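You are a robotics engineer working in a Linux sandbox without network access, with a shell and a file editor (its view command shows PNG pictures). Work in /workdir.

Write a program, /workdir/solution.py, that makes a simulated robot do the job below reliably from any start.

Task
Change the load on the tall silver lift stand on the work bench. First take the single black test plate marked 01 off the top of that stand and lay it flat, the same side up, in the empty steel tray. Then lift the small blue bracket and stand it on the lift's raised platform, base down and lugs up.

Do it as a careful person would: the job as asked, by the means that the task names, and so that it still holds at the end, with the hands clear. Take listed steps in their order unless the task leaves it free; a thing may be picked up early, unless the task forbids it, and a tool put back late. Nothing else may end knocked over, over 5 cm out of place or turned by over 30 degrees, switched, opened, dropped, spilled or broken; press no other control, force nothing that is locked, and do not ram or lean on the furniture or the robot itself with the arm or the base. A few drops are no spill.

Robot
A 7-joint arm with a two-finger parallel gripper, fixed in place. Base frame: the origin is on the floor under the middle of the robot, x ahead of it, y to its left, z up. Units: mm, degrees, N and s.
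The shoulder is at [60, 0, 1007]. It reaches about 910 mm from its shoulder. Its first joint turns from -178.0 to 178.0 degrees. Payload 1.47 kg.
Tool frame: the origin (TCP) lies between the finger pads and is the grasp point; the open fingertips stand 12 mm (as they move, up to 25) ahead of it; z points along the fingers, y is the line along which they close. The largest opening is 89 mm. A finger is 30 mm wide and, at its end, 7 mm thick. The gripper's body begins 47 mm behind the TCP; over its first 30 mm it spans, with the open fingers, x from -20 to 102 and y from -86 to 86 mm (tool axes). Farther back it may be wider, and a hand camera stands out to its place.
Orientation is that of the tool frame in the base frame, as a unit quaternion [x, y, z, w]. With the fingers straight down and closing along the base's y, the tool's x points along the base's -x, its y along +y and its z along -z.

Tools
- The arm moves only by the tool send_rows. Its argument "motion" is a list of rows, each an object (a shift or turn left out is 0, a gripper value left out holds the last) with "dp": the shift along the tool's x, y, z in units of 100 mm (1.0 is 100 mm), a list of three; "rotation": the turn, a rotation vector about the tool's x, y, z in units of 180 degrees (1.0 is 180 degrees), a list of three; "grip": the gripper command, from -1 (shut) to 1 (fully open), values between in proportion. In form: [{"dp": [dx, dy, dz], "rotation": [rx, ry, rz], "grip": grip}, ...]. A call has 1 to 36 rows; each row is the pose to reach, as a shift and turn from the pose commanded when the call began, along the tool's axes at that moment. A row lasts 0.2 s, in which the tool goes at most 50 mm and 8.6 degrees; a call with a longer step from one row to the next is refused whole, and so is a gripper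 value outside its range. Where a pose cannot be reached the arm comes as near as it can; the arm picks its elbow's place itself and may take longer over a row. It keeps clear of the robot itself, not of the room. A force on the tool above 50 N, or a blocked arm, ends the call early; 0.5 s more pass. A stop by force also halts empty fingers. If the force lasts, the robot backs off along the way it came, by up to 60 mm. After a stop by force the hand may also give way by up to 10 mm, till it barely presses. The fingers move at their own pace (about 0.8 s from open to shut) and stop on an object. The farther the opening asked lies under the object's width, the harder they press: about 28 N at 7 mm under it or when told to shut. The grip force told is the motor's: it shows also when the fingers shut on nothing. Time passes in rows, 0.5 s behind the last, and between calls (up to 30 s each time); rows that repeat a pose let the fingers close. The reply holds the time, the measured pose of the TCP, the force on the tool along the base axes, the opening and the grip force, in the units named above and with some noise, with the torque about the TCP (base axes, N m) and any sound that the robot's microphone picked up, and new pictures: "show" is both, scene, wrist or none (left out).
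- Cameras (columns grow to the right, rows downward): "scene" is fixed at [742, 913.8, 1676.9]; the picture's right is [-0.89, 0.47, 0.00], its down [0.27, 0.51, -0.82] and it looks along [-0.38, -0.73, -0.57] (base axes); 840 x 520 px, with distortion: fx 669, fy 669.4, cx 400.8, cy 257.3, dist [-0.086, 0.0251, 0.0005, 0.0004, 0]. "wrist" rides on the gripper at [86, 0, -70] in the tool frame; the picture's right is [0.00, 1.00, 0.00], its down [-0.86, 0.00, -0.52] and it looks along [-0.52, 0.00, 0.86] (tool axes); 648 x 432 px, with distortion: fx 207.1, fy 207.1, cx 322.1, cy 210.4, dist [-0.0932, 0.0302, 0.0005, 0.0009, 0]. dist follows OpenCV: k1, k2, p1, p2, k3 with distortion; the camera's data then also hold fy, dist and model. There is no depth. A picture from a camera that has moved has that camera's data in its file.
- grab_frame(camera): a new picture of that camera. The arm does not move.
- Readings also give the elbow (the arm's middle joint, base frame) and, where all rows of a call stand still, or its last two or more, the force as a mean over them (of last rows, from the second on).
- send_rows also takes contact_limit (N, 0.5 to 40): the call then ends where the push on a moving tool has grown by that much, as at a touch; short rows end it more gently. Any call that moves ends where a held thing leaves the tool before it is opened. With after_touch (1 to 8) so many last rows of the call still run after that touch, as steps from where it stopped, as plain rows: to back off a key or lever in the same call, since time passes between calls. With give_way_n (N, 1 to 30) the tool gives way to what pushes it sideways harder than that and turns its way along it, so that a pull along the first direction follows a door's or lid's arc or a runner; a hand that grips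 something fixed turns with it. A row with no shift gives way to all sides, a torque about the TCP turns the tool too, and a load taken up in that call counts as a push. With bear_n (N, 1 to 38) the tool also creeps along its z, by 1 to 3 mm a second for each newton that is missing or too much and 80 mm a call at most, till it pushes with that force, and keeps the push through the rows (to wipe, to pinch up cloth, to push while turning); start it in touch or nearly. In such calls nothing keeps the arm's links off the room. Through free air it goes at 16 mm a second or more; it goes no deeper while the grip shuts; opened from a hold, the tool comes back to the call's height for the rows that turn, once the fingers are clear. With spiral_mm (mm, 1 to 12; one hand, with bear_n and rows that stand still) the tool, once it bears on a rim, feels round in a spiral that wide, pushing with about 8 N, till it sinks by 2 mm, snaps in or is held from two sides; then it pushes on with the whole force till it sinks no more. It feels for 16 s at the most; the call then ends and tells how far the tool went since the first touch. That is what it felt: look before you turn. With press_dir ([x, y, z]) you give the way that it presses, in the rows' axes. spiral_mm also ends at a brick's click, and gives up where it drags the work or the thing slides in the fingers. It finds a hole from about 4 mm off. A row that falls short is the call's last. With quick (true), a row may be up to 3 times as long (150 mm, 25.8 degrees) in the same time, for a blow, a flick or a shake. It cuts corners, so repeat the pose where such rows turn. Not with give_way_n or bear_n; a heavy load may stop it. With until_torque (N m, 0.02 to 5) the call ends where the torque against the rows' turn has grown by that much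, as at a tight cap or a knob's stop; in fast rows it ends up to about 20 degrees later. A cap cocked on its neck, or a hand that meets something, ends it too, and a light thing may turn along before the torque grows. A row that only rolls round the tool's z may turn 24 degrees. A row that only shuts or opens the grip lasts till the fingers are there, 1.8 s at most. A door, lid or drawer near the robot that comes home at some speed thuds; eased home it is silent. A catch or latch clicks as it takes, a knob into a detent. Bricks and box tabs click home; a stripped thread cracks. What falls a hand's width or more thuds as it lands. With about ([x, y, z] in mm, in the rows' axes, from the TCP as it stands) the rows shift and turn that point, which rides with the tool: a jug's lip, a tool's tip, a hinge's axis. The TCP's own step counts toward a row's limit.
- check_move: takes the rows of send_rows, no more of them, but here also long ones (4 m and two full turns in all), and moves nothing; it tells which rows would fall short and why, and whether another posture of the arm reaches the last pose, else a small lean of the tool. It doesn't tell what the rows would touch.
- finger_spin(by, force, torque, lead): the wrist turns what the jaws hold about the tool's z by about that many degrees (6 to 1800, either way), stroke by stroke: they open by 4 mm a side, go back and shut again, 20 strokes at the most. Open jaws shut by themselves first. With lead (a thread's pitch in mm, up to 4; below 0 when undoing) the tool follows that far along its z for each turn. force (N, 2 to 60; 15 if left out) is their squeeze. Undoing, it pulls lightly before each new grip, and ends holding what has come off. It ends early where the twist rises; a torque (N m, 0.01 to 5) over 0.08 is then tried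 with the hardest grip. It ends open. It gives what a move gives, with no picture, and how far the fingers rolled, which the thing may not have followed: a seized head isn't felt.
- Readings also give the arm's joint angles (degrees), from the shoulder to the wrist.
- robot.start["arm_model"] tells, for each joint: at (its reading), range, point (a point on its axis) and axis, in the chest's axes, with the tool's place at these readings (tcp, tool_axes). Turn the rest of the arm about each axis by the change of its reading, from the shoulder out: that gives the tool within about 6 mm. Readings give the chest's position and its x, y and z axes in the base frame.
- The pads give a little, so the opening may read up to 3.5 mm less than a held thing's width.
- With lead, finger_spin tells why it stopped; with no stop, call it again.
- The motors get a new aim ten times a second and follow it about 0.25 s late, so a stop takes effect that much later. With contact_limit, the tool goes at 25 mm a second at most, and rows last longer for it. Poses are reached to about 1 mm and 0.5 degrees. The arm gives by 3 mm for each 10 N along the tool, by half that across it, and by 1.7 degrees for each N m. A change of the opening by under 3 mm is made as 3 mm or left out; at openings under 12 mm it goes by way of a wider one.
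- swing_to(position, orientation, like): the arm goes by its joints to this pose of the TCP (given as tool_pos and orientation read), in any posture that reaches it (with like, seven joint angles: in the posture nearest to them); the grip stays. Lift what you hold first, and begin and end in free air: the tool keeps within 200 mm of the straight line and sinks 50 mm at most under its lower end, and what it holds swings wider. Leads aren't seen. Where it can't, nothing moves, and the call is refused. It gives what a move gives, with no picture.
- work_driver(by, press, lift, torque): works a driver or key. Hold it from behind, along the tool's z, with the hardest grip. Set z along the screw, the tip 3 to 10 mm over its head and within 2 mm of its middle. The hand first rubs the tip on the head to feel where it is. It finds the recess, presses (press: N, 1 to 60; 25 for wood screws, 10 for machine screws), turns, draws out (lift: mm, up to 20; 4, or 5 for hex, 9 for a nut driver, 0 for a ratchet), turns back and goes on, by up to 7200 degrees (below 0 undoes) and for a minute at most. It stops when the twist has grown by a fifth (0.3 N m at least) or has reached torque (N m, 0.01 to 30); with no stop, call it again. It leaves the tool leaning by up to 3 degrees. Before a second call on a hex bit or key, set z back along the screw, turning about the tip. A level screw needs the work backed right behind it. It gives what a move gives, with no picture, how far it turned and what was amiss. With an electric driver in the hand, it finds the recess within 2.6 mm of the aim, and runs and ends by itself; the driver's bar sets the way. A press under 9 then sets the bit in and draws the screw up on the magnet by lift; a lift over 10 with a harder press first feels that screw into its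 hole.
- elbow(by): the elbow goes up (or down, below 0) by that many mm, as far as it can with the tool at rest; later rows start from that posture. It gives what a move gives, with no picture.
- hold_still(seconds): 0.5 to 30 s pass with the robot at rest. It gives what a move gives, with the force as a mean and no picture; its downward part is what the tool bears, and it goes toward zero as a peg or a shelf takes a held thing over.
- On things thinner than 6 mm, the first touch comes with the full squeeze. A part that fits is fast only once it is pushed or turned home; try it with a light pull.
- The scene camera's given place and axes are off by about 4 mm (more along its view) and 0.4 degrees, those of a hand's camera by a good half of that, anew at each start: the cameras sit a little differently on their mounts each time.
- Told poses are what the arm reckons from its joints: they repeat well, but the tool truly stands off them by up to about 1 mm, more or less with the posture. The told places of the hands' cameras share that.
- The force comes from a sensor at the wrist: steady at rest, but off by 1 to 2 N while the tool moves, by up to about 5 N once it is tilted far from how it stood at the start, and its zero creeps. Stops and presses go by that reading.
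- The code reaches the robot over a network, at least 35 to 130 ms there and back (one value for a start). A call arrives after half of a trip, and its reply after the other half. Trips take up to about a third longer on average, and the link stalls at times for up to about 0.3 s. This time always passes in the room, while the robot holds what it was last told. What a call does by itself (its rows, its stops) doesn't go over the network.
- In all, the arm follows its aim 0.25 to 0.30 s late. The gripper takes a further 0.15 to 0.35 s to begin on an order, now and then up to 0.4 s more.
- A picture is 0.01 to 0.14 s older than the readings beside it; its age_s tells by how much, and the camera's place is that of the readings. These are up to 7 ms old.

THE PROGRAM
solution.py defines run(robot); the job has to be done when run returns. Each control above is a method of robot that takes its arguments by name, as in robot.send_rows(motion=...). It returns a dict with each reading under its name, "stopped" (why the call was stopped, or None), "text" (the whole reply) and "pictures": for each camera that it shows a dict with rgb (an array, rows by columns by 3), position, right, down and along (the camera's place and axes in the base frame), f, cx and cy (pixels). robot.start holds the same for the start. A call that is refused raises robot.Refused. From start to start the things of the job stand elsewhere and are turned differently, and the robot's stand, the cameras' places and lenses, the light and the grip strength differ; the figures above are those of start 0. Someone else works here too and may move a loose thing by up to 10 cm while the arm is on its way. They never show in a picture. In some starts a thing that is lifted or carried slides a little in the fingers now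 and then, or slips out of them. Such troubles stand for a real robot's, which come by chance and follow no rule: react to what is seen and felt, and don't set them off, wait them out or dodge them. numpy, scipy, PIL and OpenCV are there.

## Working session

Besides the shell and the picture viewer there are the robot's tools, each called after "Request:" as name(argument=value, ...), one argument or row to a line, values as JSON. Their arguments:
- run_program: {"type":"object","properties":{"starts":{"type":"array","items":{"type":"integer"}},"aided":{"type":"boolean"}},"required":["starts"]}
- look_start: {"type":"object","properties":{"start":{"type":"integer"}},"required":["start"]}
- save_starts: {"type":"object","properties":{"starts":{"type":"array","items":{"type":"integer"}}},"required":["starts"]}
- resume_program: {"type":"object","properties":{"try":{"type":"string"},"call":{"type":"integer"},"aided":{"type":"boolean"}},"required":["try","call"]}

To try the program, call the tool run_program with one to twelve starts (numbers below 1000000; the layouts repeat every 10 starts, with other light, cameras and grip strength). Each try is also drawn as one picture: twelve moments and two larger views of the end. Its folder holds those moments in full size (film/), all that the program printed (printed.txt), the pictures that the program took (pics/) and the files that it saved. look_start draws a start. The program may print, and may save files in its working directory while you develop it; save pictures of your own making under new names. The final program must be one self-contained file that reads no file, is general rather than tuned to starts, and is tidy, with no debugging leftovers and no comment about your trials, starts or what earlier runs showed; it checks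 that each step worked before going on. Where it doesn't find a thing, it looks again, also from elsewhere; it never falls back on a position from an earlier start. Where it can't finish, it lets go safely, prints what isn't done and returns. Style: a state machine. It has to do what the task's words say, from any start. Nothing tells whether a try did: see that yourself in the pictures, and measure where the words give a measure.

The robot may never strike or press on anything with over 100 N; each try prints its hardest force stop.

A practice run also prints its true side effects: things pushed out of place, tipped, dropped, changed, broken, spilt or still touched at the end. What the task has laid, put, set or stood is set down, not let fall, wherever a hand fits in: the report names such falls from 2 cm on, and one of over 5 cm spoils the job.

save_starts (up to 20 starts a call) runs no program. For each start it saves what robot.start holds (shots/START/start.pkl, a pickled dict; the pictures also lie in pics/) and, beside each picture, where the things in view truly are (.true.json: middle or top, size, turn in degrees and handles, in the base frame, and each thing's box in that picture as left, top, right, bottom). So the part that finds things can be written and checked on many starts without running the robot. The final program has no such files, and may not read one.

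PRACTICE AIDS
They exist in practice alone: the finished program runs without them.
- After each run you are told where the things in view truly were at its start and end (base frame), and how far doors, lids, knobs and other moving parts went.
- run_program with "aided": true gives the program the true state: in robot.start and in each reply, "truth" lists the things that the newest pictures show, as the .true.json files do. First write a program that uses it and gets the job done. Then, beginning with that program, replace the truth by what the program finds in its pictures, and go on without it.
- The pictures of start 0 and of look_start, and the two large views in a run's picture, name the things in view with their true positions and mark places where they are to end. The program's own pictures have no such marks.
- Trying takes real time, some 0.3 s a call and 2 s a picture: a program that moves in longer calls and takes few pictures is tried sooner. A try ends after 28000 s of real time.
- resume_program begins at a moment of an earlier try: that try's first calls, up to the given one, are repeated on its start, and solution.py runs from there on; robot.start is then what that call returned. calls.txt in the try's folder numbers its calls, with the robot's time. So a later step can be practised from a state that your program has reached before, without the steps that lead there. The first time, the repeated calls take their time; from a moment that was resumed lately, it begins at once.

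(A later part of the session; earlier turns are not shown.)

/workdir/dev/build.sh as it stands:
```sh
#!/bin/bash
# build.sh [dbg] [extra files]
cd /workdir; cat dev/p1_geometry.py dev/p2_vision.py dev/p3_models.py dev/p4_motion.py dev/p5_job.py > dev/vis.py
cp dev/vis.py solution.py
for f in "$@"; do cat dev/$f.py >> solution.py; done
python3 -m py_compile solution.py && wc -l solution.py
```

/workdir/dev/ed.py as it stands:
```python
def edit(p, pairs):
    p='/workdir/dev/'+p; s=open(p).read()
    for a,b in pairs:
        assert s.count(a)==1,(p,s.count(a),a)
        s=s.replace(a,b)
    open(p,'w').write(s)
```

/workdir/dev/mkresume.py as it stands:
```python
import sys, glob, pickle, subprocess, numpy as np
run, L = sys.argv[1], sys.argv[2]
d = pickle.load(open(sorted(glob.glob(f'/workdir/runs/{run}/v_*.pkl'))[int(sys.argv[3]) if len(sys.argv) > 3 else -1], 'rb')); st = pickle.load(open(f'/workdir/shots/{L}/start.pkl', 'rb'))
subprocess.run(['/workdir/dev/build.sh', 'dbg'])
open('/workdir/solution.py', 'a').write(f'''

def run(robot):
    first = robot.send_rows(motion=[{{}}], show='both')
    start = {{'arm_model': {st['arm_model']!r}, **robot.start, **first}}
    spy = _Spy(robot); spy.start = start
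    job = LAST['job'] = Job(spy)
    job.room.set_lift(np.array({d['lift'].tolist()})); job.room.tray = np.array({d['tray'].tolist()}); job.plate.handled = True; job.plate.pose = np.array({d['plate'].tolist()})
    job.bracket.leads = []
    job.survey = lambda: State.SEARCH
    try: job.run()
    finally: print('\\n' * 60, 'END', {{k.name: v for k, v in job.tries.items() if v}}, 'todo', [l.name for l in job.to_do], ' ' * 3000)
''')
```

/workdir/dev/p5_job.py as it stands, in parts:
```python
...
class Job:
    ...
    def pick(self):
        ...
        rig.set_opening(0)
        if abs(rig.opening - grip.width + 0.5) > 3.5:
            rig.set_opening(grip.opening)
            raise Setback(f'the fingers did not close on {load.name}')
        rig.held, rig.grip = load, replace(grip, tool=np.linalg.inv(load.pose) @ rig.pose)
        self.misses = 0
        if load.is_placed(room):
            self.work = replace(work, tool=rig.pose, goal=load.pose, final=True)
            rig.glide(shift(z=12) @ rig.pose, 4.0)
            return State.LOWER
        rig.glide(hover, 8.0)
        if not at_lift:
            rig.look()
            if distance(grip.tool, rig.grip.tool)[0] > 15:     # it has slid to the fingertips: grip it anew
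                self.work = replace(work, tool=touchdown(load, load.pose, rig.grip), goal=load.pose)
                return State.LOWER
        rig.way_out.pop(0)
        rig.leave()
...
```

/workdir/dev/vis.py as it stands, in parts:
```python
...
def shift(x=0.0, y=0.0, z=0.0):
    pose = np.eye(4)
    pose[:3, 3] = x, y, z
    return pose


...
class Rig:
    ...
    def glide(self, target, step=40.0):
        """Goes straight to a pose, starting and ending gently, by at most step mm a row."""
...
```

```bash
cd /workdir && grep -v '^\s*$' runs/032_start74/printed.txt | cut -c1-200 | grep -vE 'fit |view 0' | head -150
```

```text
>> search
    send_ n=16 t=101.7 p=[253.3, 305.6, 1370.5] F=[0.0, 0.3, -0.3] w=88.7 J=[48, -34, 6, 95, 1, 79, 4] L=99.8 
    send_ n=7 t=104.1 p=[372.1, 178.3, 1369.9] F=[-0.1, 0.3, -0.3] w=88.7 J=[44, -35, -8, 96, -4, 79, -2] L=99.8 
   tray [405.9 453.5 900. ] yaw 122.5 slope 0.0  TRUE [406.0, 450.0, 903.0] 123.0 tilt None None lift [ 560.1  478.5 1213.6] yaw 46.9 slope 0.0
<< search cpu 3.4 the test plate [403.1 394.5 915.9] yaw 34.4 slope 14.8 TRUE [404.0, 394.0, 917.0] -56.0 tilt 15 [904.0, 930.0]
>> inspect
    send_ n=16 t=111.7 p=[376.6, 363.6, 1009.8] F=[0.0, 0.0, -0.3] w=88.7 J=[50, -19, -1, 144, 0, 20, 0] L=99.8 
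    send_ n=6 t=114.2 p=[346.5, 329.4, 973.8] F=[0.2, 0.4, -0.2] w=88.7 J=[49, -12, 0, 172, -1, -44, 0] L=99.8 
   tray [404.7 450.3 900. ] yaw 122.3 slope 0.0  TRUE [406.0, 450.0, 903.0] 123.0 tilt None None lift [ 560.1  478.5 1213.6] yaw 46.9 slope 0.0
<< inspect cpu 1.9 the test plate [402.9 393.8 915.9] yaw 34.3 slope 13.7 TRUE [404.0, 394.0, 917.0] -56.0 tilt 15 [904.0, 930.0]
>> pick
<< pick cpu 1.4 the test plate [402.9 393.8 915.9] yaw 34.3 slope 13.7 TRUE [404.0, 394.0, 917.0] -56.0 tilt 15 [904.0, 930.0]
PICK: there is no way to grip the test plate
>> slide
    send_ n=11 t=119.9 p=[410.4, 401.4, 1009.8] F=[-0.2, -0.1, -0.2] w=88.7 J=[46, 3, 4, 109, -1, 58, 5] L=99.8 
    send_ n=2 t=121.9 p=[410.3, 401.5, 1009.9] F=[-0.2, 0.0, -0.2] w=0.0 J=[46, 3, 4, 109, -1, 58, 5] L=99.8 
    send_ n=27 t=127.5 p=[410.1, 400.8, 943.2] F=[-0.2, 0.0, -0.2] w=0.0 J=[45, 6, 4, 116, -2, 47, 5] L=99.8 stopped in row 25: the force on the tool changed b
    send_ n=1 t=128.3 p=[410.0, 400.7, 946.6] F=[0.0, 0.1, -0.4] w=0.0 J=[45, 6, 4, 116, -2, 48, 5] L=99.8 
    send_ n=12 t=131.1 p=[410.9, 401.5, 934.7] F=[-0.7, -0.1, 0.1] w=0.0 J=[45, 7, 4, 117, -2, 46, 5] L=99.8 stopped in row 11: the force on the tool changed b
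    send_ n=1 t=131.9 p=[410.9, 401.5, 937.9] F=[-0.1, -0.2, -0.3] w=0.0 J=[45, 7, 4, 117, -2, 46, 5] L=99.8 
    send_ n=6 t=133.4 p=[410.4, 401.1, 934.5] F=[-0.4, -0.2, 0.2] w=0.0 J=[45, 7, 4, 117, -2, 46, 5] L=99.8 stopped in row 4: the force on the tool changed by
    send_ n=13 t=136.6 p=[411.4, 425.8, 935.2] F=[1.0, -1.9, 5.0] w=0.0 J=[46, 11, 5, 112, -3, 48, 8] L=99.8 
<< slide cpu 0.3 the test plate [402.9 393.8 915.9] yaw 34.3 slope 13.7 TRUE [442.0, 439.0, 906.0] -58.0 tilt 0 [904.0, 909.0]
>> inspect
    send_ n=5 t=138.5 p=[411.3, 426.6, 1008.6] F=[0.0, -0.3, -0.3] w=0.0 J=[46, 7, 6, 104, -2, 59, 6] L=99.8 
    send_ n=5 t=140.4 p=[375.4, 384.2, 1019.3] F=[-0.1, 0.1, -0.3] w=0.0 J=[46, -17, 4, 140, 3, 21, -2] L=99.8 
    send_ n=2 t=142.5 p=[375.8, 384.0, 1019.2] F=[0.0, 0.2, -0.4] w=88.7 J=[46, -17, 4, 140, 3, 21, -2] L=99.8 
    send_ n=4 t=145.2 p=[373.6, 382.7, 1100.3] F=[0.3, 0.1, -0.5] w=88.7 J=[46, -22, 4, 131, 3, 36, -2] L=99.8 
    swing n=0 t=146.8 p=[334.9, 422.5, 1137.3] F=[0.2, 0.2, -0.3] w=88.7 J=[58, -26, 2, 141, 38, 9, -34] L=99.8 
    swing n=0 t=148.3 p=[346.7, 348.6, 1100.4] F=[0.4, 0.7, -0.4] w=88.7 J=[66, -32, 1, 153, 73, -15, -64] L=99.8 
    send_ n=5 t=150.0 p=[346.5, 348.8, 983.9] F=[0.2, 0.5, -0.3] w=88.7 J=[104, -17, -46, 168, 19, -45, -22] L=99.8 
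   tray [405.5 460.3 900. ] yaw 121.8 slope 0.0  TRUE [406.0, 459.0, 903.0] 122.0 tilt None None lift [ 560.1  478.5 1213.6] yaw 46.9 slope 0.0
<< inspect cpu 2.0 the test plate [440.7 439.9 905.5] yaw 32.0 slope 0.0 TRUE [441.0, 439.0, 906.0] -58.0 tilt 0 [904.0, 909.0]
>> pick
   PLAN pick az -148 tilt 0 width 80.0 at [ 0.   0.  13.3] cost 5.06 J [  51.    7.    4.   87.   -0.   86. -158.]
    send_ n=5 t=153.8 p=[346.5, 349.6, 1099.5] F=[0.5, 0.5, -0.5] w=88.7 J=[70, -32, -2, 152, 73, -18, -65] L=99.8 
    send_ n=33 t=161.0 p=[360.8, 413.5, 1100.0] F=[-0.1, -0.1, -0.1] w=88.7 J=[71, 7, -18, 87, 2, 86, -160] L=99.8 
    send_ n=6 t=162.8 p=[440.5, 439.3, 982.8] F=[-0.3, -0.2, -0.2] w=88.7 J=[66, 23, -22, 86, 9, 73, -168] L=99.8 
    send_ n=2 t=164.4 p=[440.3, 439.4, 983.1] F=[-0.2, -0.2, -0.2] w=85.9 J=[66, 23, -22, 86, 9, 73, -168] L=99.8 
<< refit_load cpu 0.1 the test plate [440.2 438.8 905.5] yaw 31.8 slope 0.0 TRUE [441.0, 439.0, 906.0] -58.0 tilt 0 [904.0, 909.0]
    send_ n=7 t=166.6 p=[440.5, 438.8, 957.7] F=[-0.3, -0.1, 0.0] w=85.9 J=[66, 23, -21, 90, 9, 69, -168] L=99.8 
    send_ n=20 t=171.2 p=[440.3, 438.7, 918.9] F=[-0.5, -0.1, 0.0] w=85.9 J=[66, 25, -20, 94, 9, 63, -169] L=99.8 
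    send_ n=2 t=173.2 p=[440.7, 438.8, 920.3] F=[0.1, 0.0, 2.2] w=80.0 J=[66, 25, -20, 94, 9, 63, -169] L=99.8 
    send_ n=5 t=174.8 p=[440.5, 438.5, 930.9] F=[-0.3, -0.4, -0.5] w=80.0 J=[65, 24, -20, 93, 9, 65, -168] L=99.8 
<< pick cpu 1.2 the test plate [440.2 438.8 905.5] yaw 31.8 slope 0.0 TRUE [441.0, 439.0, 917.0] -58.0 tilt 0 [914.0, 920.0]
>> lower
    send_ n=1 t=175.7 p=[440.3, 438.4, 929.7] F=[-0.2, -0.3, -0.7] w=80.0 J=[65, 24, -20, 93, 9, 65, -168] L=99.8 
    send_ n=18 t=178.5 p=[440.6, 438.6, 920.4] F=[0.1, -0.2, -0.1] w=80.0 J=[65, 25, -19, 94, 9, 63, -168] L=99.8 stopped in row 11: the force on the tool changed b
    send_ n=1 t=179.3 p=[440.4, 438.5, 923.6] F=[-0.2, -0.2, -0.7] w=80.0 J=[65, 24, -19, 93, 9, 64, -168] L=99.8 
    send_ n=12 t=181.2 p=[440.9, 438.8, 920.2] F=[-0.4, -0.3, 0.3] w=80.0 J=[65, 25, -19, 94, 9, 63, -168] L=99.8 stopped in row 7: the force on the tool changed by
    send_ n=2 t=182.7 p=[440.9, 438.8, 920.3] F=[-0.3, -0.2, -0.3] w=85.9 J=[65, 25, -19, 94, 9, 63, -168] L=99.8 
<< lower cpu 0.0 the test plate [440.2 438.8 905.5] yaw 31.8 slope 0.0 TRUE [442.0, 439.0, 906.0] -58.0 tilt 0 [904.0, 909.0]
>> check
    send_ n=13 t=185.9 p=[439.8, 438.9, 983.3] F=[0.0, -0.2, -0.2] w=85.9 J=[64, 22, -18, 87, 7, 73, -167] L=99.8 
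   tray [405.6 459.7 900. ] yaw 121.8 slope 0.0  TRUE [406.0, 460.0, 903.0] 122.0 tilt None None lift [ 560.1  478.5 1213.6] yaw 46.9 slope 0.0
<< check cpu 0.1 the test plate [440.9 438.7 905.5] yaw 31.7 slope 0.0 TRUE [442.0, 439.0, 906.0] -58.0 tilt 0 [904.0, 909.0]
>> inspect
<< inspect cpu 0.0 the test plate [440.9 438.7 905.5] yaw 31.7 slope 0.0 TRUE [442.0, 439.0, 906.0] -58.0 tilt 0 [904.0, 909.0]
>> search
    send_ n=34 t=193.7 p=[283.7, 213.9, 1369.6] F=[0.0, 0.2, -0.4] w=85.9 J=[31, -42, 4, 99, 9, 83, -6] L=99.8 
    send_ n=2 t=194.8 p=[283.9, 213.0, 1369.5] F=[0.0, 0.1, -0.4] w=88.7 J=[31, -42, 4, 99, 9, 83, -7] L=99.8 
    send_ n=8 t=197.3 p=[448.5, 94.4, 1370.2] F=[0.3, 0.2, -0.6] w=88.7 J=[27, -28, -12, 91, 4, 78, -14] L=99.8 
   tray [406.7 464.3 900. ] yaw 121.8 slope 0.0  TRUE [406.0, 460.0, 903.0] 122.0 tilt None None lift [ 560.1  478.5 1213.6] yaw 46.9 slope 0.0
>> inspect
    send_ n=15 t=201.6 p=[524.3, -11.3, 1020.7] F=[0.1, -0.1, -0.2] w=88.7 J=[6, -24, -8, 146, -8, 23, 6] L=99.8 
    send_ n=7 t=204.1 p=[592.2, -12.4, 1028.1] F=[0.4, -0.1, 0.0] w=88.7 J=[9, 11, -11, 94, 2, 76, -2] L=99.8 
      match_bracket 0.91 [573.2 -14.3 900. ] yaw 6.6 slope 0.0
<< inspect cpu 1.3 the blue bracket [573.2 -14.3 900. ] yaw 6.6 slope 0.0 TRUE [573.0, -15.0, 919.0] 7.0 tilt 0 [900.0, 938.0]
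>> pick
   PLAN pick az 7 tilt 40 width 28 at [-6.9  0.  31.2] cost 1.62 J [-19. -21.  14. 132.  23.  31. -26.]
    send_ n=3 t=210.9 p=[591.3, -12.2, 1099.6] F=[0.1, -0.1, -0.4] w=88.7 J=[8, 12, -11, 81, 2, 88, -2] L=99.8 
    swing n=0 t=212.3 p=[593.2, 3.7, 1105.3] F=[-0.1, 0.2, -0.3] w=88.7 J=[-6, -5, 2, 106, 13, 59, -14] L=99.8 
    swing n=0 t=213.7 p=[566.2, -15.0, 1099.6] F=[0.1, 0.4, -0.5] w=88.7 J=[-19, -21, 15, 132, 24, 31, -26] L=99.8 
    send_ n=5 t=215.5 p=[566.7, -15.2, 996.8] F=[0.0, 0.3, -0.3] w=88.7 J=[-12, -14, 12, 143, 32, 12, -36] L=99.8 
    send_ n=2 t=217.3 p=[566.6, -15.2, 996.8] F=[-0.1, 0.4, -0.2] w=44.0 J=[-12, -14, 12, 143, 32, 12, -36] L=99.8 
<< refit_load cpu 0.1 the blue bracket [573.2 -14.3 900. ] yaw 6.6 slope 0.0 TRUE [478.0, 12.0, 919.0] 11.0 tilt 0 [900.0, 938.0]
<< pick cpu 4.9 the blue bracket [573.2 -14.3 900. ] yaw 6.6 slope 0.0 TRUE [478.0, 12.0, 919.0] 11.0 tilt 0 [900.0, 938.0]
PICK: the blue bracket is not where it was
>> inspect
    send_ n=2 t=218.8 p=[528.6, -14.2, 1003.2] F=[0.1, 0.5, -0.3] w=44.0 J=[-22, -23, 22, 147, 21, 20, -15] L=99.8 
    send_ n=2 t=220.4 p=[529.1, -13.1, 1003.4] F=[0.0, 0.2, -0.2] w=88.7 J=[-22, -23, 22, 147, 21, 20, -15] L=99.8 
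    send_ n=7 t=222.9 p=[596.8, -15.9, 1011.2] F=[-0.1, -0.1, 0.2] w=88.7 J=[-27, 13, 29, 95, -7, 74, 4] L=99.8 
      match_bracket 0.80 [475.6  16.3 897.8] yaw 4.3 slope 6.2
<< inspect cpu 1.2 the blue bracket [475.6  16.3 897.8] yaw 4.3 slope 6.2 TRUE [478.0, 12.0, 919.0] 11.0 tilt 0 [900.0, 938.0]
>> inspect
    send_ n=6 t=225.9 p=[468.7, 15.0, 1009.7] F=[-0.4, 0.1, -0.4] w=88.7 J=[-28, -27, 26, 138, 16, 53, -13] L=99.8 
    send_ n=13 t=229.5 p=[487.4, 37.2, 1008.7] F=[-0.1, -0.1, -0.4] w=88.7 J=[-19, -10, 22, 120, 4, 69, -61] L=99.8 
      match_bracket 0.90 [477.6  11.8 900. ] yaw 11.5 slope 0.0
<< inspect cpu 1.1 the blue bracket [477.6  11.8 900. ] yaw 11.5 slope 0.0 TRUE [478.0, 12.0, 919.0] 11.0 tilt 0 [900.0, 938.0]
>> pick
   PLAN pick az -169 tilt 40 width 28 at [ 6.9 -0.  31.2] cost 3.53 J [-138.  -51.   96.   56.   26.  139.  136.]
    send_ n=4 t=235.6 p=[486.9, 37.1, 1100.1] F=[-0.1, -0.3, -0.2] w=88.7 J=[-18, -10, 21, 105, 4, 84, -60] L=99.8 
    swing n=0 t=237.5 p=[452.3, 18.5, 1205.8] F=[0.0, -0.4, -0.2] w=88.7 J=[-45, -20, 38, 93, 8, 98, -10] L=99.8 
    swing n=0 t=239.3 p=[434.9, 40.2, 1235.9] F=[-0.3, -0.2, -0.1] w=88.7 J=[-76, -29, 59, 81, 13, 111, 40] L=99.8 
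    swing n=0 t=241.0 p=[456.6, 50.8, 1188.8] F=[-0.5, -0.5, -0.1] w=88.7 J=[-108, -41, 78, 68, 21, 126, 87] L=99.8 
    swing n=0 t=242.8 p=[484.6, 12.5, 1099.3] F=[-0.2, -0.5, 0.1] w=88.7 J=[-138, -53, 94, 56, 28, 140, 135] L=99.8 
    send_ n=5 t=244.6 p=[484.1, 13.8, 997.4] F=[-0.1, -0.3, 0.2] w=88.7 J=[-127, -60, 92, 77, 32, 125, 134] L=99.8 
    send_ n=2 t=246.8 p=[484.2, 13.7, 997.5] F=[-0.2, -0.5, 0.2] w=44.3 J=[-127, -60, 92, 77, 32, 125, 134] L=99.8 
    send_ n=1 t=247.6 p=[484.1, 13.8, 996.2] F=[-0.1, -0.4, 0.1] w=44.3 J=[-127, -60, 92, 77, 32, 125, 134] L=99.8 
<< refit_load cpu 0.1 the blue bracket [477.   11.5 900. ] yaw 11.4 slope 0.0 TRUE [478.0, 12.0, 919.0] 11.0 tilt 0 [900.0, 938.0]
    send_ n=7 t=249.8 p=[484.4, 12.5, 969.4] F=[-0.2, -0.4, 0.1] w=44.3 J=[-126, -62, 93, 81, 34, 122, 134] L=99.8 
    send_ n=20 t=254.4 p=[484.0, 12.8, 931.5] F=[-0.3, -0.5, 0.1] w=44.3 J=[-124, -63, 95, 85, 36, 118, 134] L=99.8 
    send_ n=2 t=256.4 p=[484.0, 12.7, 931.6] F=[-0.2, -0.6, 0.1] w=27.9 J=[-124, -63, 95, 85, 36, 118, 134] L=99.8 
    send_ n=13 t=259.6 p=[483.6, 12.9, 996.3] F=[-0.3, -0.5, -0.9] w=27.9 J=[-127, -59, 92, 78, 32, 125, 134] L=99.8 
<< pick cpu 4.2 the blue bracket [477.   11.5 900. ] yaw 11.4 slope 0.0 TRUE [478.0, 11.0, 984.0] 11.0 tilt 0 [965.0, 1003.0]
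>> carry
   PLAN place final True [ 555.5  473.8 1246.6] az 47 tilt 40 cost 1.01 J [30. -7. 10. 88.  6. 59. -7.]
    send_ n=5 t=261.9 p=[483.7, 12.6, 1100.3] F=[-0.2, -0.6, -0.9] w=27.9 J=[-138, -54, 92, 56, 29, 140, 134] L=99.8 
    swing n=0 t=263.6 p=[462.1, 131.4, 1231.4] F=[-0.3, -0.1, -1.0] w=27.9 J=[-95, -42, 72, 64, 23, 120, 99] L=99.8 
    swing n=0 t=265.3 p=[431.3, 184.0, 1338.2] F=[0.2, 0.0, -1.2] w=27.9 J=[-54, -30, 52, 72, 17, 100, 63] L=99.8 
    swing n=0 t=267.1 p=[455.5, 238.4, 1360.0] F=[0.2, 0.2, -1.2] w=27.9 J=[-10, -18, 30, 80, 11, 79, 28] L=99.8 
    swing n=0 t=268.9 p=[469.9, 382.8, 1288.5] F=[0.1, -0.1, -0.9] w=27.9 J=[28, -7, 12, 88, 7, 59, -8] L=99.8 
   tray [406.7 464.3 900. ] yaw 121.8 slope 0.0  TRUE [406.0, 460.0, 903.0] 122.0 tilt None None lift [ 561.   479.6 1213.6] yaw 44.9 slope 0.0
    send_ n=11 t=272.1 p=[557.6, 475.8, 1276.4] F=[0.3, 0.2, -1.5] w=27.9 J=[35, 23, 14, 52, -6, 66, 1] L=99.8 
    send_ n=1 t=272.9 p=[556.7, 475.2, 1278.4] F=[0.2, 0.0, -1.1] w=27.9 J=[35, 23, 14, 52, -7, 66, 2] L=99.8 
<< carry cpu 0.7 the blue bracket [477.   11.5 900. ] yaw 11.4 slope 0.0 TRUE [562.0, 479.0, 1265.0] -135.0 tilt 1 [1246.0, 1284.0]
>> lower
    send_ n=8 t=275.2 p=[557.3, 476.1, 1255.4] F=[0.2, 0.0, -1.0] w=27.9 J=[33, 20, 14, 62, -6, 60, 1] L=99.8 
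    send_ n=18 t=278.2 p=[557.0, 476.4, 1246.2] F=[0.1, -0.2, 0.0] w=27.9 J=[33, 19, 14, 64, -5, 58, 1] L=99.7 stopped in row 12: the force on the tool changed b
    send_ n=1 t=279.0 p=[557.1, 476.7, 1248.6] F=[0.1, -0.1, -1.2] w=27.9 J=[33, 20, 14, 63, -5, 59, 1] L=99.7 
    send_ n=12 t=280.7 p=[556.8, 476.0, 1246.0] F=[0.3, 0.2, -0.3] w=27.9 J=[33, 19, 14, 64, -5, 58, 1] L=99.6 stopped in row 6: the force on the tool changed by
    send_ n=2 t=282.3 p=[556.8, 476.0, 1246.0] F=[0.1, 0.1, -0.2] w=43.7 J=[33, 19, 14, 64, -5, 58, 1] L=99.6 
<< lower cpu 0.0 the blue bracket [ 561.   479.6 1213.6] yaw -135.1 slope 0.0 TRUE [562.0, 480.0, 1232.0] -135.0 tilt 0 [1213.0, 1251.0]
>> check
    send_ n=7 t=284.4 p=[556.9, 475.8, 1277.9] F=[0.3, 0.0, -0.1] w=43.7 J=[35, 23, 14, 52, -7, 66, 1] L=99.6 
    send_ n=14 t=287.9 p=[469.1, 387.4, 1287.1] F=[0.0, 0.1, -0.3] w=43.7 J=[28, -6, 13, 88, 4, 59, -4] L=99.6 
<< check cpu 0.2 the blue bracket [ 561.2  480.5 1213.3] yaw -134.8 slope 0.0 TRUE [562.0, 480.0, 1232.0] -135.0 tilt 0 [1213.0, 1251.0]
>> review
    send_ n=10 t=290.9 p=[372.8, 178.4, 1370.5] F=[0.1, 0.4, -0.4] w=43.7 J=[24, -34, 0, 95, 8, 80, -11] L=99.6 
    send_ n=2 t=293.0 p=[372.7, 178.6, 1370.8] F=[0.0, 0.4, -0.5] w=88.7 J=[24, -34, 0, 95, 8, 80, -11] L=99.6 
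    send_ n=7 t=295.3 p=[251.1, 304.9, 1368.7] F=[0.2, 0.0, -0.3] w=88.7 J=[29, -36, 14, 95, 12, 80, -4] L=99.6 
   tray [406.3 463.9 900. ] yaw 121.7 slope 0.0  TRUE [406.0, 460.0, 903.0] 122.0 tilt None None lift [ 561.   479.6 1213.6] yaw 44.9 slope 0.0
<< review cpu 0.3 the blue bracket [ 561.2  480.5 1213.3] yaw -134.8 slope 0.0 TRUE [562.0, 480.0, 1232.0] -135.0 tilt 0 [1213.0, 1251.0]
 END {'SURVEY': 1, 'SEARCH': 2, 'INSPECT': 6, 'PICK': 4, 'SLIDE': 1, 'CARRY': 1, 'LOWER': 2, 'CHECK': 2, 'REVIEW': 1} todo []                                                                           
```

View /workdir/runs/032_start74/film.png

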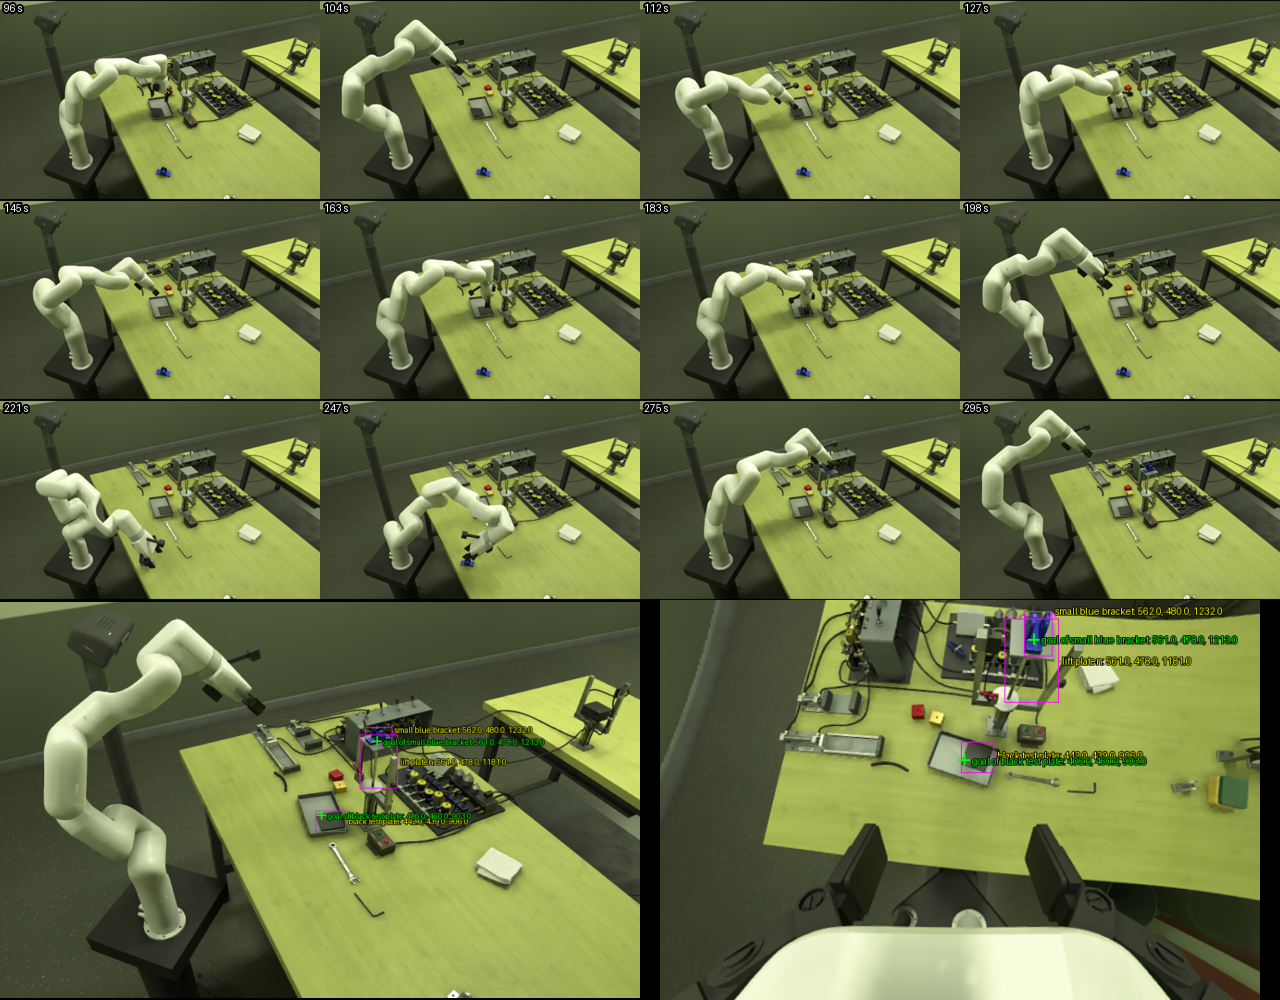

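```bash
cd /workdir/dev && python3 - <<'E'
from ed import edit
edit('p5_job.py',[('''            rig.glide(shift(z=12) @ rig.pose, 4.0)
''','''            rig.glide(shift(z=28) @ rig.pose, 6.0)
''')])
E
cd /workdir && python3 dev/mkresume.py 028_start74 4
```

```text
1710 solution.py
```

Request:
resume_program(
  try="028_start74",
  call=60,
  aided=true,
)

```text
start 74: the program ran to its end; ended at 418 s after 206 calls; force stops 0; side effects: none; picture: runs/033_start74/film.png
truly, at the start (base frame, mm): black test plate middle [561.0, 478.0, 1216.0], turned -43.0 degrees; parts tray top [406.0, 450.0, 903.0], turned 123.0 degrees; small blue bracket middle [573.0, -15.0, 919.0], turned 7.0 degrees; lift platen top top [561.0, 478.0, 1213.0], turned -45.0 degrees
truly, at the end (base frame, mm): black test plate middle [407.0, 450.0, 906.0], turned -57.0 degrees; parts tray top [406.0, 450.0, 903.0], turned 123.0 degrees; small blue bracket middle [562.0, 479.0, 1232.0], turned 45.0 degrees; lift platen top top [561.0, 478.0, 1213.0], turned -45.0 degrees; lift platen middle [561.0, 478.0, 1181.0], slid to 99.7 (shut 0.0, open 100.0)
truly, parts that move: air start button slides from 0 (shut) to 3 (open) mm: -0 at the start, -0 to -0 on the way, -0 at the end; lift platen slides from 0 (shut) to 100 (open) mm: 99.8 at the start, 99.7 to 99.8 on the way, 99.7 at the end; air vent button slides from 0 (shut) to 3 (open) mm: -0 at the start, -0 to -0 on the way, -0 at the end; lift lever turns from -25 (shut) to 25 (open) degrees: 25 at the start, 25 to 25 on the way, 25 at the end
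```

```bash
cd /workdir && grep -v '^\s*$' runs/033_start74/printed.txt | cut -c1-200 | grep -E '^(<<|[A-Z]+:| END)|PLAN' | head -150
```

```text
<< search cpu 3.6 the test plate [403.1 394.5 915.9] yaw 34.4 slope 14.8 TRUE [404.0, 394.0, 917.0] -56.0 tilt 15 [904.0, 930.0]
<< inspect cpu 1.9 the test plate [402.8 394.  915.9] yaw 34.3 slope 13.6 TRUE [404.0, 394.0, 917.0] -56.0 tilt 15 [904.0, 930.0]
   PLAN pick az 125 tilt 41 width 80.0 at [ 0.  19.2 19.3] cost 7.27 J [ 35.   9.  -1.  93.  41.  92. -89.]
<< refit_load cpu 0.1 the test plate [402.4 393.7 915.9] yaw 34.5 slope 13.6 TRUE [404.0, 394.0, 917.0] -56.0 tilt 15 [904.0, 930.0]
<< pick cpu 2.1 the test plate [402.4 393.7 915.9] yaw 34.5 slope 13.6 TRUE [415.0, 402.0, 977.0] -56.0 tilt 15 [964.0, 990.0]
   PLAN place final True [395.  466.9 926.2] az 122 tilt 41 cost 0.13 J [ 43.   4.  -0. 100.  43.  73. -92.]
<< carry cpu 0.4 the test plate [402.4 393.7 915.9] yaw 34.5 slope 13.6 TRUE [406.0, 450.0, 937.0] -57.0 tilt 1 [933.0, 940.0]
<< lower cpu 0.0 the test plate [405.  449.7 905.5] yaw 32.8 slope 0.0 TRUE [407.0, 450.0, 906.0] -57.0 tilt 0 [904.0, 909.0]
<< check cpu 0.1 the test plate [405.2 449.3 905.5] yaw 32.9 slope 0.0 TRUE [407.0, 450.0, 906.0] -57.0 tilt 0 [904.0, 909.0]
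<< inspect cpu 0.0 the test plate [405.2 449.3 905.5] yaw 32.9 slope 0.0 TRUE [407.0, 450.0, 906.0] -57.0 tilt 0 [904.0, 909.0]
<< inspect cpu 1.2 the blue bracket [573.3 -14.1 900. ] yaw 6.6 slope 0.0 TRUE [573.0, -15.0, 919.0] 7.0 tilt 0 [900.0, 938.0]
   PLAN pick az 7 tilt 40 width 28 at [-6.9  0.  31.2] cost 1.62 J [-19. -21.  14. 132.  23.  31. -26.]
<< refit_load cpu 0.1 the blue bracket [573.3 -14.1 900. ] yaw 6.6 slope 0.0 TRUE [478.0, 11.0, 919.0] 11.0 tilt 0 [900.0, 938.0]
<< pick cpu 4.0 the blue bracket [573.3 -14.1 900. ] yaw 6.6 slope 0.0 TRUE [478.0, 11.0, 919.0] 11.0 tilt 0 [900.0, 938.0]
PICK: the blue bracket is not where it was
<< inspect cpu 1.2 the blue bracket [476.1  16.2 898.5] yaw 3.6 slope 6.2 TRUE [478.0, 11.0, 919.0] 11.0 tilt 0 [900.0, 938.0]
<< inspect cpu 1.1 the blue bracket [477.4  11.7 900. ] yaw 10.8 slope 0.0 TRUE [478.0, 11.0, 919.0] 11.0 tilt 0 [900.0, 938.0]
   PLAN pick az -169 tilt 40 width 28 at [ 6.9 -0.  31.2] cost 3.55 J [-138.  -51.   97.   56.   26.  139.  137.]
<< refit_load cpu 0.1 the blue bracket [476.9  11.1 900. ] yaw 10.8 slope 0.0 TRUE [478.0, 11.0, 919.0] 11.0 tilt 0 [900.0, 938.0]
<< pick cpu 3.7 the blue bracket [476.9  11.1 900. ] yaw 10.8 slope 0.0 TRUE [479.0, 11.0, 984.0] 11.0 tilt 0 [965.0, 1003.0]
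   PLAN place final True [ 556.1  474.7 1246.2] az 47 tilt 39 cost 1.03 J [30. -7. 10. 88.  6. 59. -7.]
<< carry cpu 0.4 the blue bracket [476.9  11.1 900. ] yaw 10.8 slope 0.0 TRUE [457.0, 152.0, 923.0] 83.0 tilt 26 [900.0, 946.0]
CARRY: the blue bracket left the fingers
<< inspect cpu 1.2 the blue bracket [466.6 151.6 900. ] yaw 82.8 slope 0.0 TRUE [467.0, 151.0, 919.0] 83.0 tilt 0 [900.0, 938.0]
   PLAN pick az 83 tilt 40 width 28 at [-6.9  0.  31.2] cost 1.82 J [  4. -18.  -3. 122.  41.  74. -93.]
<< refit_load cpu 0.1 the blue bracket [466.  151.5 900. ] yaw 83.0 slope 0.0 TRUE [467.0, 151.0, 919.0] 83.0 tilt 0 [900.0, 938.0]
<< pick cpu 4.0 the blue bracket [466.  151.5 900. ] yaw 83.0 slope 0.0 TRUE [473.0, 155.0, 919.0] 87.0 tilt 0 [900.0, 938.0]
PICK: the blue bracket left the fingers
<< inspect cpu 1.2 the blue bracket [472.6 155.8 900. ] yaw 87.0 slope 0.0 TRUE [473.0, 155.0, 919.0] 87.0 tilt 0 [900.0, 938.0]
   PLAN pick az 87 tilt 40 width 28 at [-6.9  0.  31.2] cost 1.82 J [  3. -14.  -3. 119.  41.  77. -96.]
<< refit_load cpu 0.1 the blue bracket [472.3 156.  900. ] yaw 87.0 slope 0.0 TRUE [473.0, 155.0, 919.0] 87.0 tilt 0 [900.0, 938.0]
<< pick cpu 3.5 the blue bracket [472.3 156.  900. ] yaw 87.0 slope 0.0 TRUE [472.0, 154.0, 919.0] 86.0 tilt 0 [900.0, 938.0]
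PICK: the blue bracket left the fingers
<< inspect cpu 1.3 the blue bracket [471.2 154.9 900. ] yaw 85.9 slope 0.0 TRUE [472.0, 154.0, 919.0] 86.0 tilt 0 [900.0, 938.0]
   PLAN pick az 86 tilt 40 width 28 at [-6.9  0.  31.2] cost 1.82 J [  3. -15.  -3. 120.  41.  76. -96.]
<< refit_load cpu 0.1 the blue bracket [470.8 154.8 900. ] yaw 85.9 slope 0.0 TRUE [472.0, 154.0, 919.0] 86.0 tilt 0 [900.0, 938.0]
<< pick cpu 4.1 the blue bracket [470.8 154.8 900. ] yaw 85.9 slope 0.0 TRUE [471.0, 154.0, 984.0] 86.0 tilt 0 [965.0, 1003.0]
   PLAN place final True [ 555.8  474.2 1245.3] az 47 tilt 39 cost 0.75 J [42. -6.  0. 88.  4. 60. -6.]
<< carry cpu 0.5 the blue bracket [470.8 154.8 900. ] yaw 85.9 slope 0.0 TRUE [549.0, 466.0, 1267.0] 45.0 tilt 1 [1248.0, 1286.0]
CARRY: a move fell short: None
   PLAN place final False [453.8 193.1 941.8] az 116 tilt 33 cost 0.70 J [  10.   -4.   -1.  103.   31.   91. -110.]
<< carry cpu 0.5 the blue bracket [470.8 154.8 900. ] yaw 85.9 slope 0.0 TRUE [453.0, 195.0, 949.0] 116.0 tilt 1 [930.0, 969.0]
<< lower cpu 0.0 the blue bracket [453.1 195.1 900. ] yaw 116.4 slope 0.0 TRUE [454.0, 195.0, 919.0] 117.0 tilt 0 [900.0, 938.0]
<< inspect cpu 1.5 the blue bracket [453.1 195.1 900. ] yaw 116.3 slope 0.0 TRUE [454.0, 195.0, 919.0] 117.0 tilt 0 [900.0, 938.0]
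   PLAN pick az 116 tilt 45 width 28 at [-7.6  0.  30.6] cost 1.97 J [   5.   -0.   -2.  103.   41.   96. -116.]
<< refit_load cpu 0.1 the blue bracket [452.4 195.1 900. ] yaw 116.6 slope 0.0 TRUE [454.0, 195.0, 919.0] 117.0 tilt 0 [900.0, 938.0]
<< pick cpu 4.0 the blue bracket [452.4 195.1 900. ] yaw 116.6 slope 0.0 TRUE [452.0, 194.0, 984.0] 117.0 tilt 0 [965.0, 1003.0]
   PLAN place final True [ 555.9  474.7 1244.4] az 45 tilt 44 cost 2.68 J [ 43. -10.   0.  95.   2.  51.  -2.]
<< carry cpu 0.5 the blue bracket [452.4 195.1 900. ] yaw 116.6 slope 0.0 TRUE [563.0, 480.0, 1265.0] 45.0 tilt 2 [1245.0, 1285.0]
<< lower cpu 0.0 the blue bracket [ 560.8  479.3 1213.4] yaw 44.9 slope 0.0 TRUE [562.0, 479.0, 1232.0] 45.0 tilt 0 [1213.0, 1251.0]
<< check cpu 0.2 the blue bracket [ 561.5  479.8 1212.2] yaw 44.8 slope 0.0 TRUE [562.0, 479.0, 1232.0] 45.0 tilt 0 [1213.0, 1251.0]
<< review cpu 0.3 the blue bracket [ 561.5  479.8 1212.2] yaw 44.8 slope 0.0 TRUE [562.0, 479.0, 1232.0] 45.0 tilt 0 [1213.0, 1251.0]
 END {'SURVEY': 1, 'SEARCH': 2, 'INSPECT': 9, 'PICK': 7, 'CARRY': 5, 'LOWER': 3, 'CHECK': 2, 'REVIEW': 1} todo []                                                                                       
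```

```bash
cd /workdir && grep -v '^\s*$' runs/033_start74/printed.txt | cut -c1-220 | grep -B22 -A22 'fell short'
```

```text
      fit refit_load warmth support 1.00 seen 1.00 moved [0.4 0. ]
<< refit_load cpu 0.1 the blue bracket [470.8 154.8 900. ] yaw 85.9 slope 0.0 TRUE [472.0, 154.0, 919.0] 86.0 tilt 0 [900.0, 938.0]
    send_ n=7 t=311.5 p=[469.7, 147.9, 970.5] F=[0.1, -0.2, -0.1] w=43.7 J=[-22, -11, 23, 134, 51, 64, -112] L=99.8 
    send_ n=20 t=316.1 p=[470.2, 148.2, 930.5] F=[0.0, -0.4, 0.1] w=43.7 J=[-22, -7, 24, 136, 53, 58, -116] L=99.8 
    send_ n=2 t=318.3 p=[470.0, 148.1, 931.0] F=[-0.1, -0.1, 0.1] w=27.9 J=[-22, -7, 24, 136, 53, 58, -116] L=99.8 
    send_ n=13 t=321.5 p=[470.4, 148.0, 996.1] F=[0.2, -0.2, -1.0] w=27.9 J=[-25, -13, 25, 131, 50, 67, -109] L=99.8 
      fit measure_hold warmth support 1.00 seen 0.42 moved [0.3 0.7]
      fit measure_hold warmth support 1.00 seen 0.42 moved [10.3  1. ]
      fit measure_hold warmth support 1.00 seen 0.42 moved [20.8  1.9]
    view 029 held [471.1 154.4 965. ] yaw 85.9 slope 0.7 change [[0.7, -0.0, 0.3], [0.0, -0.7, 0.0]] TRUE [471.0, 154.0, 984.0] 86.0 tilt 0 [965.0, 1003.0]
<< pick cpu 4.1 the blue bracket [470.8 154.8 900. ] yaw 85.9 slope 0.0 TRUE [471.0, 154.0, 984.0] 86.0 tilt 0 [965.0, 1003.0]
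>> carry
   PLAN place final True [ 555.8  474.2 1245.3] az 47 tilt 39 cost 0.75 J [42. -6.  0. 88.  4. 60. -6.]
    send_ n=15 t=325.8 p=[469.2, 383.2, 1287.8] F=[0.0, -0.1, -1.1] w=27.9 J=[-39, -20, 62, 87, 33, 65, -23] L=99.8 
      fit measure_hold warmth support 0.91 seen 0.45 moved [9.6 6.4]
      fit measure_hold warmth support 0.92 seen 0.49 moved [1.1 2.7]
      fit measure_hold warmth support 0.90 seen 0.50 moved [8.8 0.1]
    view 030 held [ 474.3  388.1 1247. ] yaw 47.1 slope 6.9 change [[9.5, 0.0, -5.3], [-0.0, -6.4, -0.0]] TRUE [475.0, 387.0, 1269.0] 47.0 tilt 7 [1246.0, 1292.0]
      fit refit_platform colour support 0.99 seen 1.00 moved [1.6 2.1]
   tray [406.  454.2 900. ] yaw 122.5 slope 0.0  TRUE [406.0, 450.0, 903.0] 123.0 tilt None None lift [ 560.9  479.8 1213. ] yaw 44.8 slope 0.0
    send_ n=11 t=328.9 p=[546.0, 463.5, 1285.9] F=[0.1, -0.2, -0.6] w=27.9 J=[-123, -41, 121, 23, 50, 92, -10] L=99.8 
<< carry cpu 0.5 the blue bracket [470.8 154.8 900. ] yaw 85.9 slope 0.0 TRUE [549.0, 466.0, 1267.0] 45.0 tilt 1 [1248.0, 1286.0]
CARRY: a move fell short: None
>> carry
   PLAN place final False [453.8 193.1 941.8] az 116 tilt 33 cost 0.70 J [  10.   -4.   -1.  103.   31.   91. -110.]
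    send_ n=7 t=331.3 p=[470.8, 389.8, 1296.6] F=[-0.2, 0.1, -1.1] w=27.9 J=[-61, -16, 86, 73, 26, 76, -14] L=99.8 
    send_ n=15 t=335.1 p=[453.1, 192.8, 1007.7] F=[-0.2, -0.2, -0.9] w=27.9 J=[-25, -3, 35, 116, 34, 79, -117] L=99.8 
    send_ n=8 t=337.3 p=[453.4, 193.8, 971.7] F=[-0.1, -0.4, -0.7] w=27.9 J=[-25, -1, 35, 120, 33, 73, -119] L=99.8 
      fit measure_hold warmth support 0.96 seen 0.47 moved [2.6 0.7]
      fit measure_hold warmth support 0.86 seen 0.48 moved [11.5  4.1]
      fit measure_hold warmth support 0.84 seen 0.48 moved [21.4  5.8]
    view 031 held [452.1 197.3 932.4] yaw 116.3 slope 0.8 change [[-3.0, -0.0, 0.6], [0.0, 0.7, -0.0]] TRUE [452.0, 197.0, 952.0] 116.0 tilt 0 [933.0, 971.0]
    send_ n=1 t=338.4 p=[455.8, 190.6, 970.0] F=[0.0, -0.2, -0.9] w=27.9 J=[-25, 0, 35, 119, 33, 74, -119] L=99.8 
    send_ n=1 t=339.2 p=[454.5, 191.1, 969.2] F=[0.0, -0.3, -0.8] w=27.9 J=[-25, 0, 35, 120, 34, 74, -120] L=99.8 
<< carry cpu 0.5 the blue bracket [470.8 154.8 900. ] yaw 85.9 slope 0.0 TRUE [453.0, 195.0, 949.0] 116.0 tilt 1 [930.0, 969.0]
>> lower
    send_ n=7 t=341.2 p=[454.7, 191.3, 948.8] F=[0.0, -0.2, -0.8] w=27.9 J=[-24, 1, 35, 122, 33, 70, -121] L=99.8 
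    send_ n=18 t=344.4 p=[455.1, 191.4, 939.3] F=[-0.1, -0.2, 0.1] w=27.9 J=[-24, 2, 35, 123, 33, 68, -121] L=99.8 stopped in row 13: the force on the tool changed b
    send_ n=1 t=345.2 p=[455.1, 191.4, 941.9] F=[-0.2, -0.2, -0.9] w=27.9 J=[-24, 2, 35, 123, 33, 69, -121] L=99.8 
    send_ n=11 t=347.0 p=[455.0, 191.5, 939.4] F=[-0.5, -0.5, 0.1] w=27.9 J=[-24, 2, 35, 123, 33, 69, -121] L=99.8 stopped in row 6: the force on the tool changed by
    send_ n=2 t=348.6 p=[455.0, 191.5, 939.4] F=[-0.2, -0.3, -0.2] w=43.7 J=[-24, 2, 35, 123, 33, 69, -121] L=99.8 
<< lower cpu 0.0 the blue bracket [453.1 195.1 900. ] yaw 116.4 slope 0.0 TRUE [454.0, 195.0, 919.0] 117.0 tilt 0 [900.0, 938.0]
>> inspect
    send_ n=5 t=350.4 p=[454.5, 190.6, 1004.9] F=[0.1, -0.2, -0.1] w=43.7 J=[-24, -2, 34, 116, 34, 79, -118] L=99.8 
    send_ n=12 t=353.6 p=[429.0, 157.2, 1003.3] F=[-0.1, 0.1, -0.3] w=43.7 J=[-26, -39, 33, 148, 60, 57, -82] L=99.8 
```

```bash
cd /workdir && grep -nE ' 13[0-9]\.[0-9] s' runs/032_start74/calls.txt; python3 dev/mkresume.py 032_start74 4
```

```text
80:80 131.1 s send_rows
81:81 131.9 s send_rows
82:82 133.4 s send_rows
83:83 136.6 s send_rows
84:84 138.5 s send_rows
85:85 138.7 s check_move
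1710 solution.py
```

Request:
resume_program(
  try="032_start74",
  call=84,
  aided=true,
)

```text
start 74: the program ran to its end; ended at 429 s after 188 calls; force stops 0; side effects: plate was dropped, not set down; picture: runs/034_start74/film.png
truly, at the start (base frame, mm): black test plate middle [561.0, 478.0, 1216.0], turned -43.0 degrees; parts tray top [406.0, 450.0, 903.0], turned 123.0 degrees; small blue bracket middle [573.0, -15.0, 919.0], turned 7.0 degrees; lift platen top top [561.0, 478.0, 1213.0], turned -45.0 degrees
truly, at the end (base frame, mm): black test plate middle [442.0, 439.0, 906.0], turned -58.0 degrees; parts tray top [406.0, 459.0, 903.0], turned 122.0 degrees; small blue bracket middle [561.0, 478.0, 1232.0], turned 45.0 degrees; lift platen top top [561.0, 478.0, 1213.0], turned -45.0 degrees; lift platen middle [561.0, 478.0, 1180.0], slid to 99.1 (shut 0.0, open 100.0)
truly, parts that move: air start button slides from 0 (shut) to 3 (open) mm: -0 at the start, -0 to -0 on the way, -0 at the end; lift platen slides from 0 (shut) to 100 (open) mm: 99.8 at the start, 99.1 to 99.8 on the way, 99.1 at the end; air vent button slides from 0 (shut) to 3 (open) mm: -0 at the start, -0 to -0 on the way, -0 at the end; lift lever turns from -25 (shut) to 25 (open) degrees: 25 at the start, 25 to 25 on the way, 25 at the end
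```

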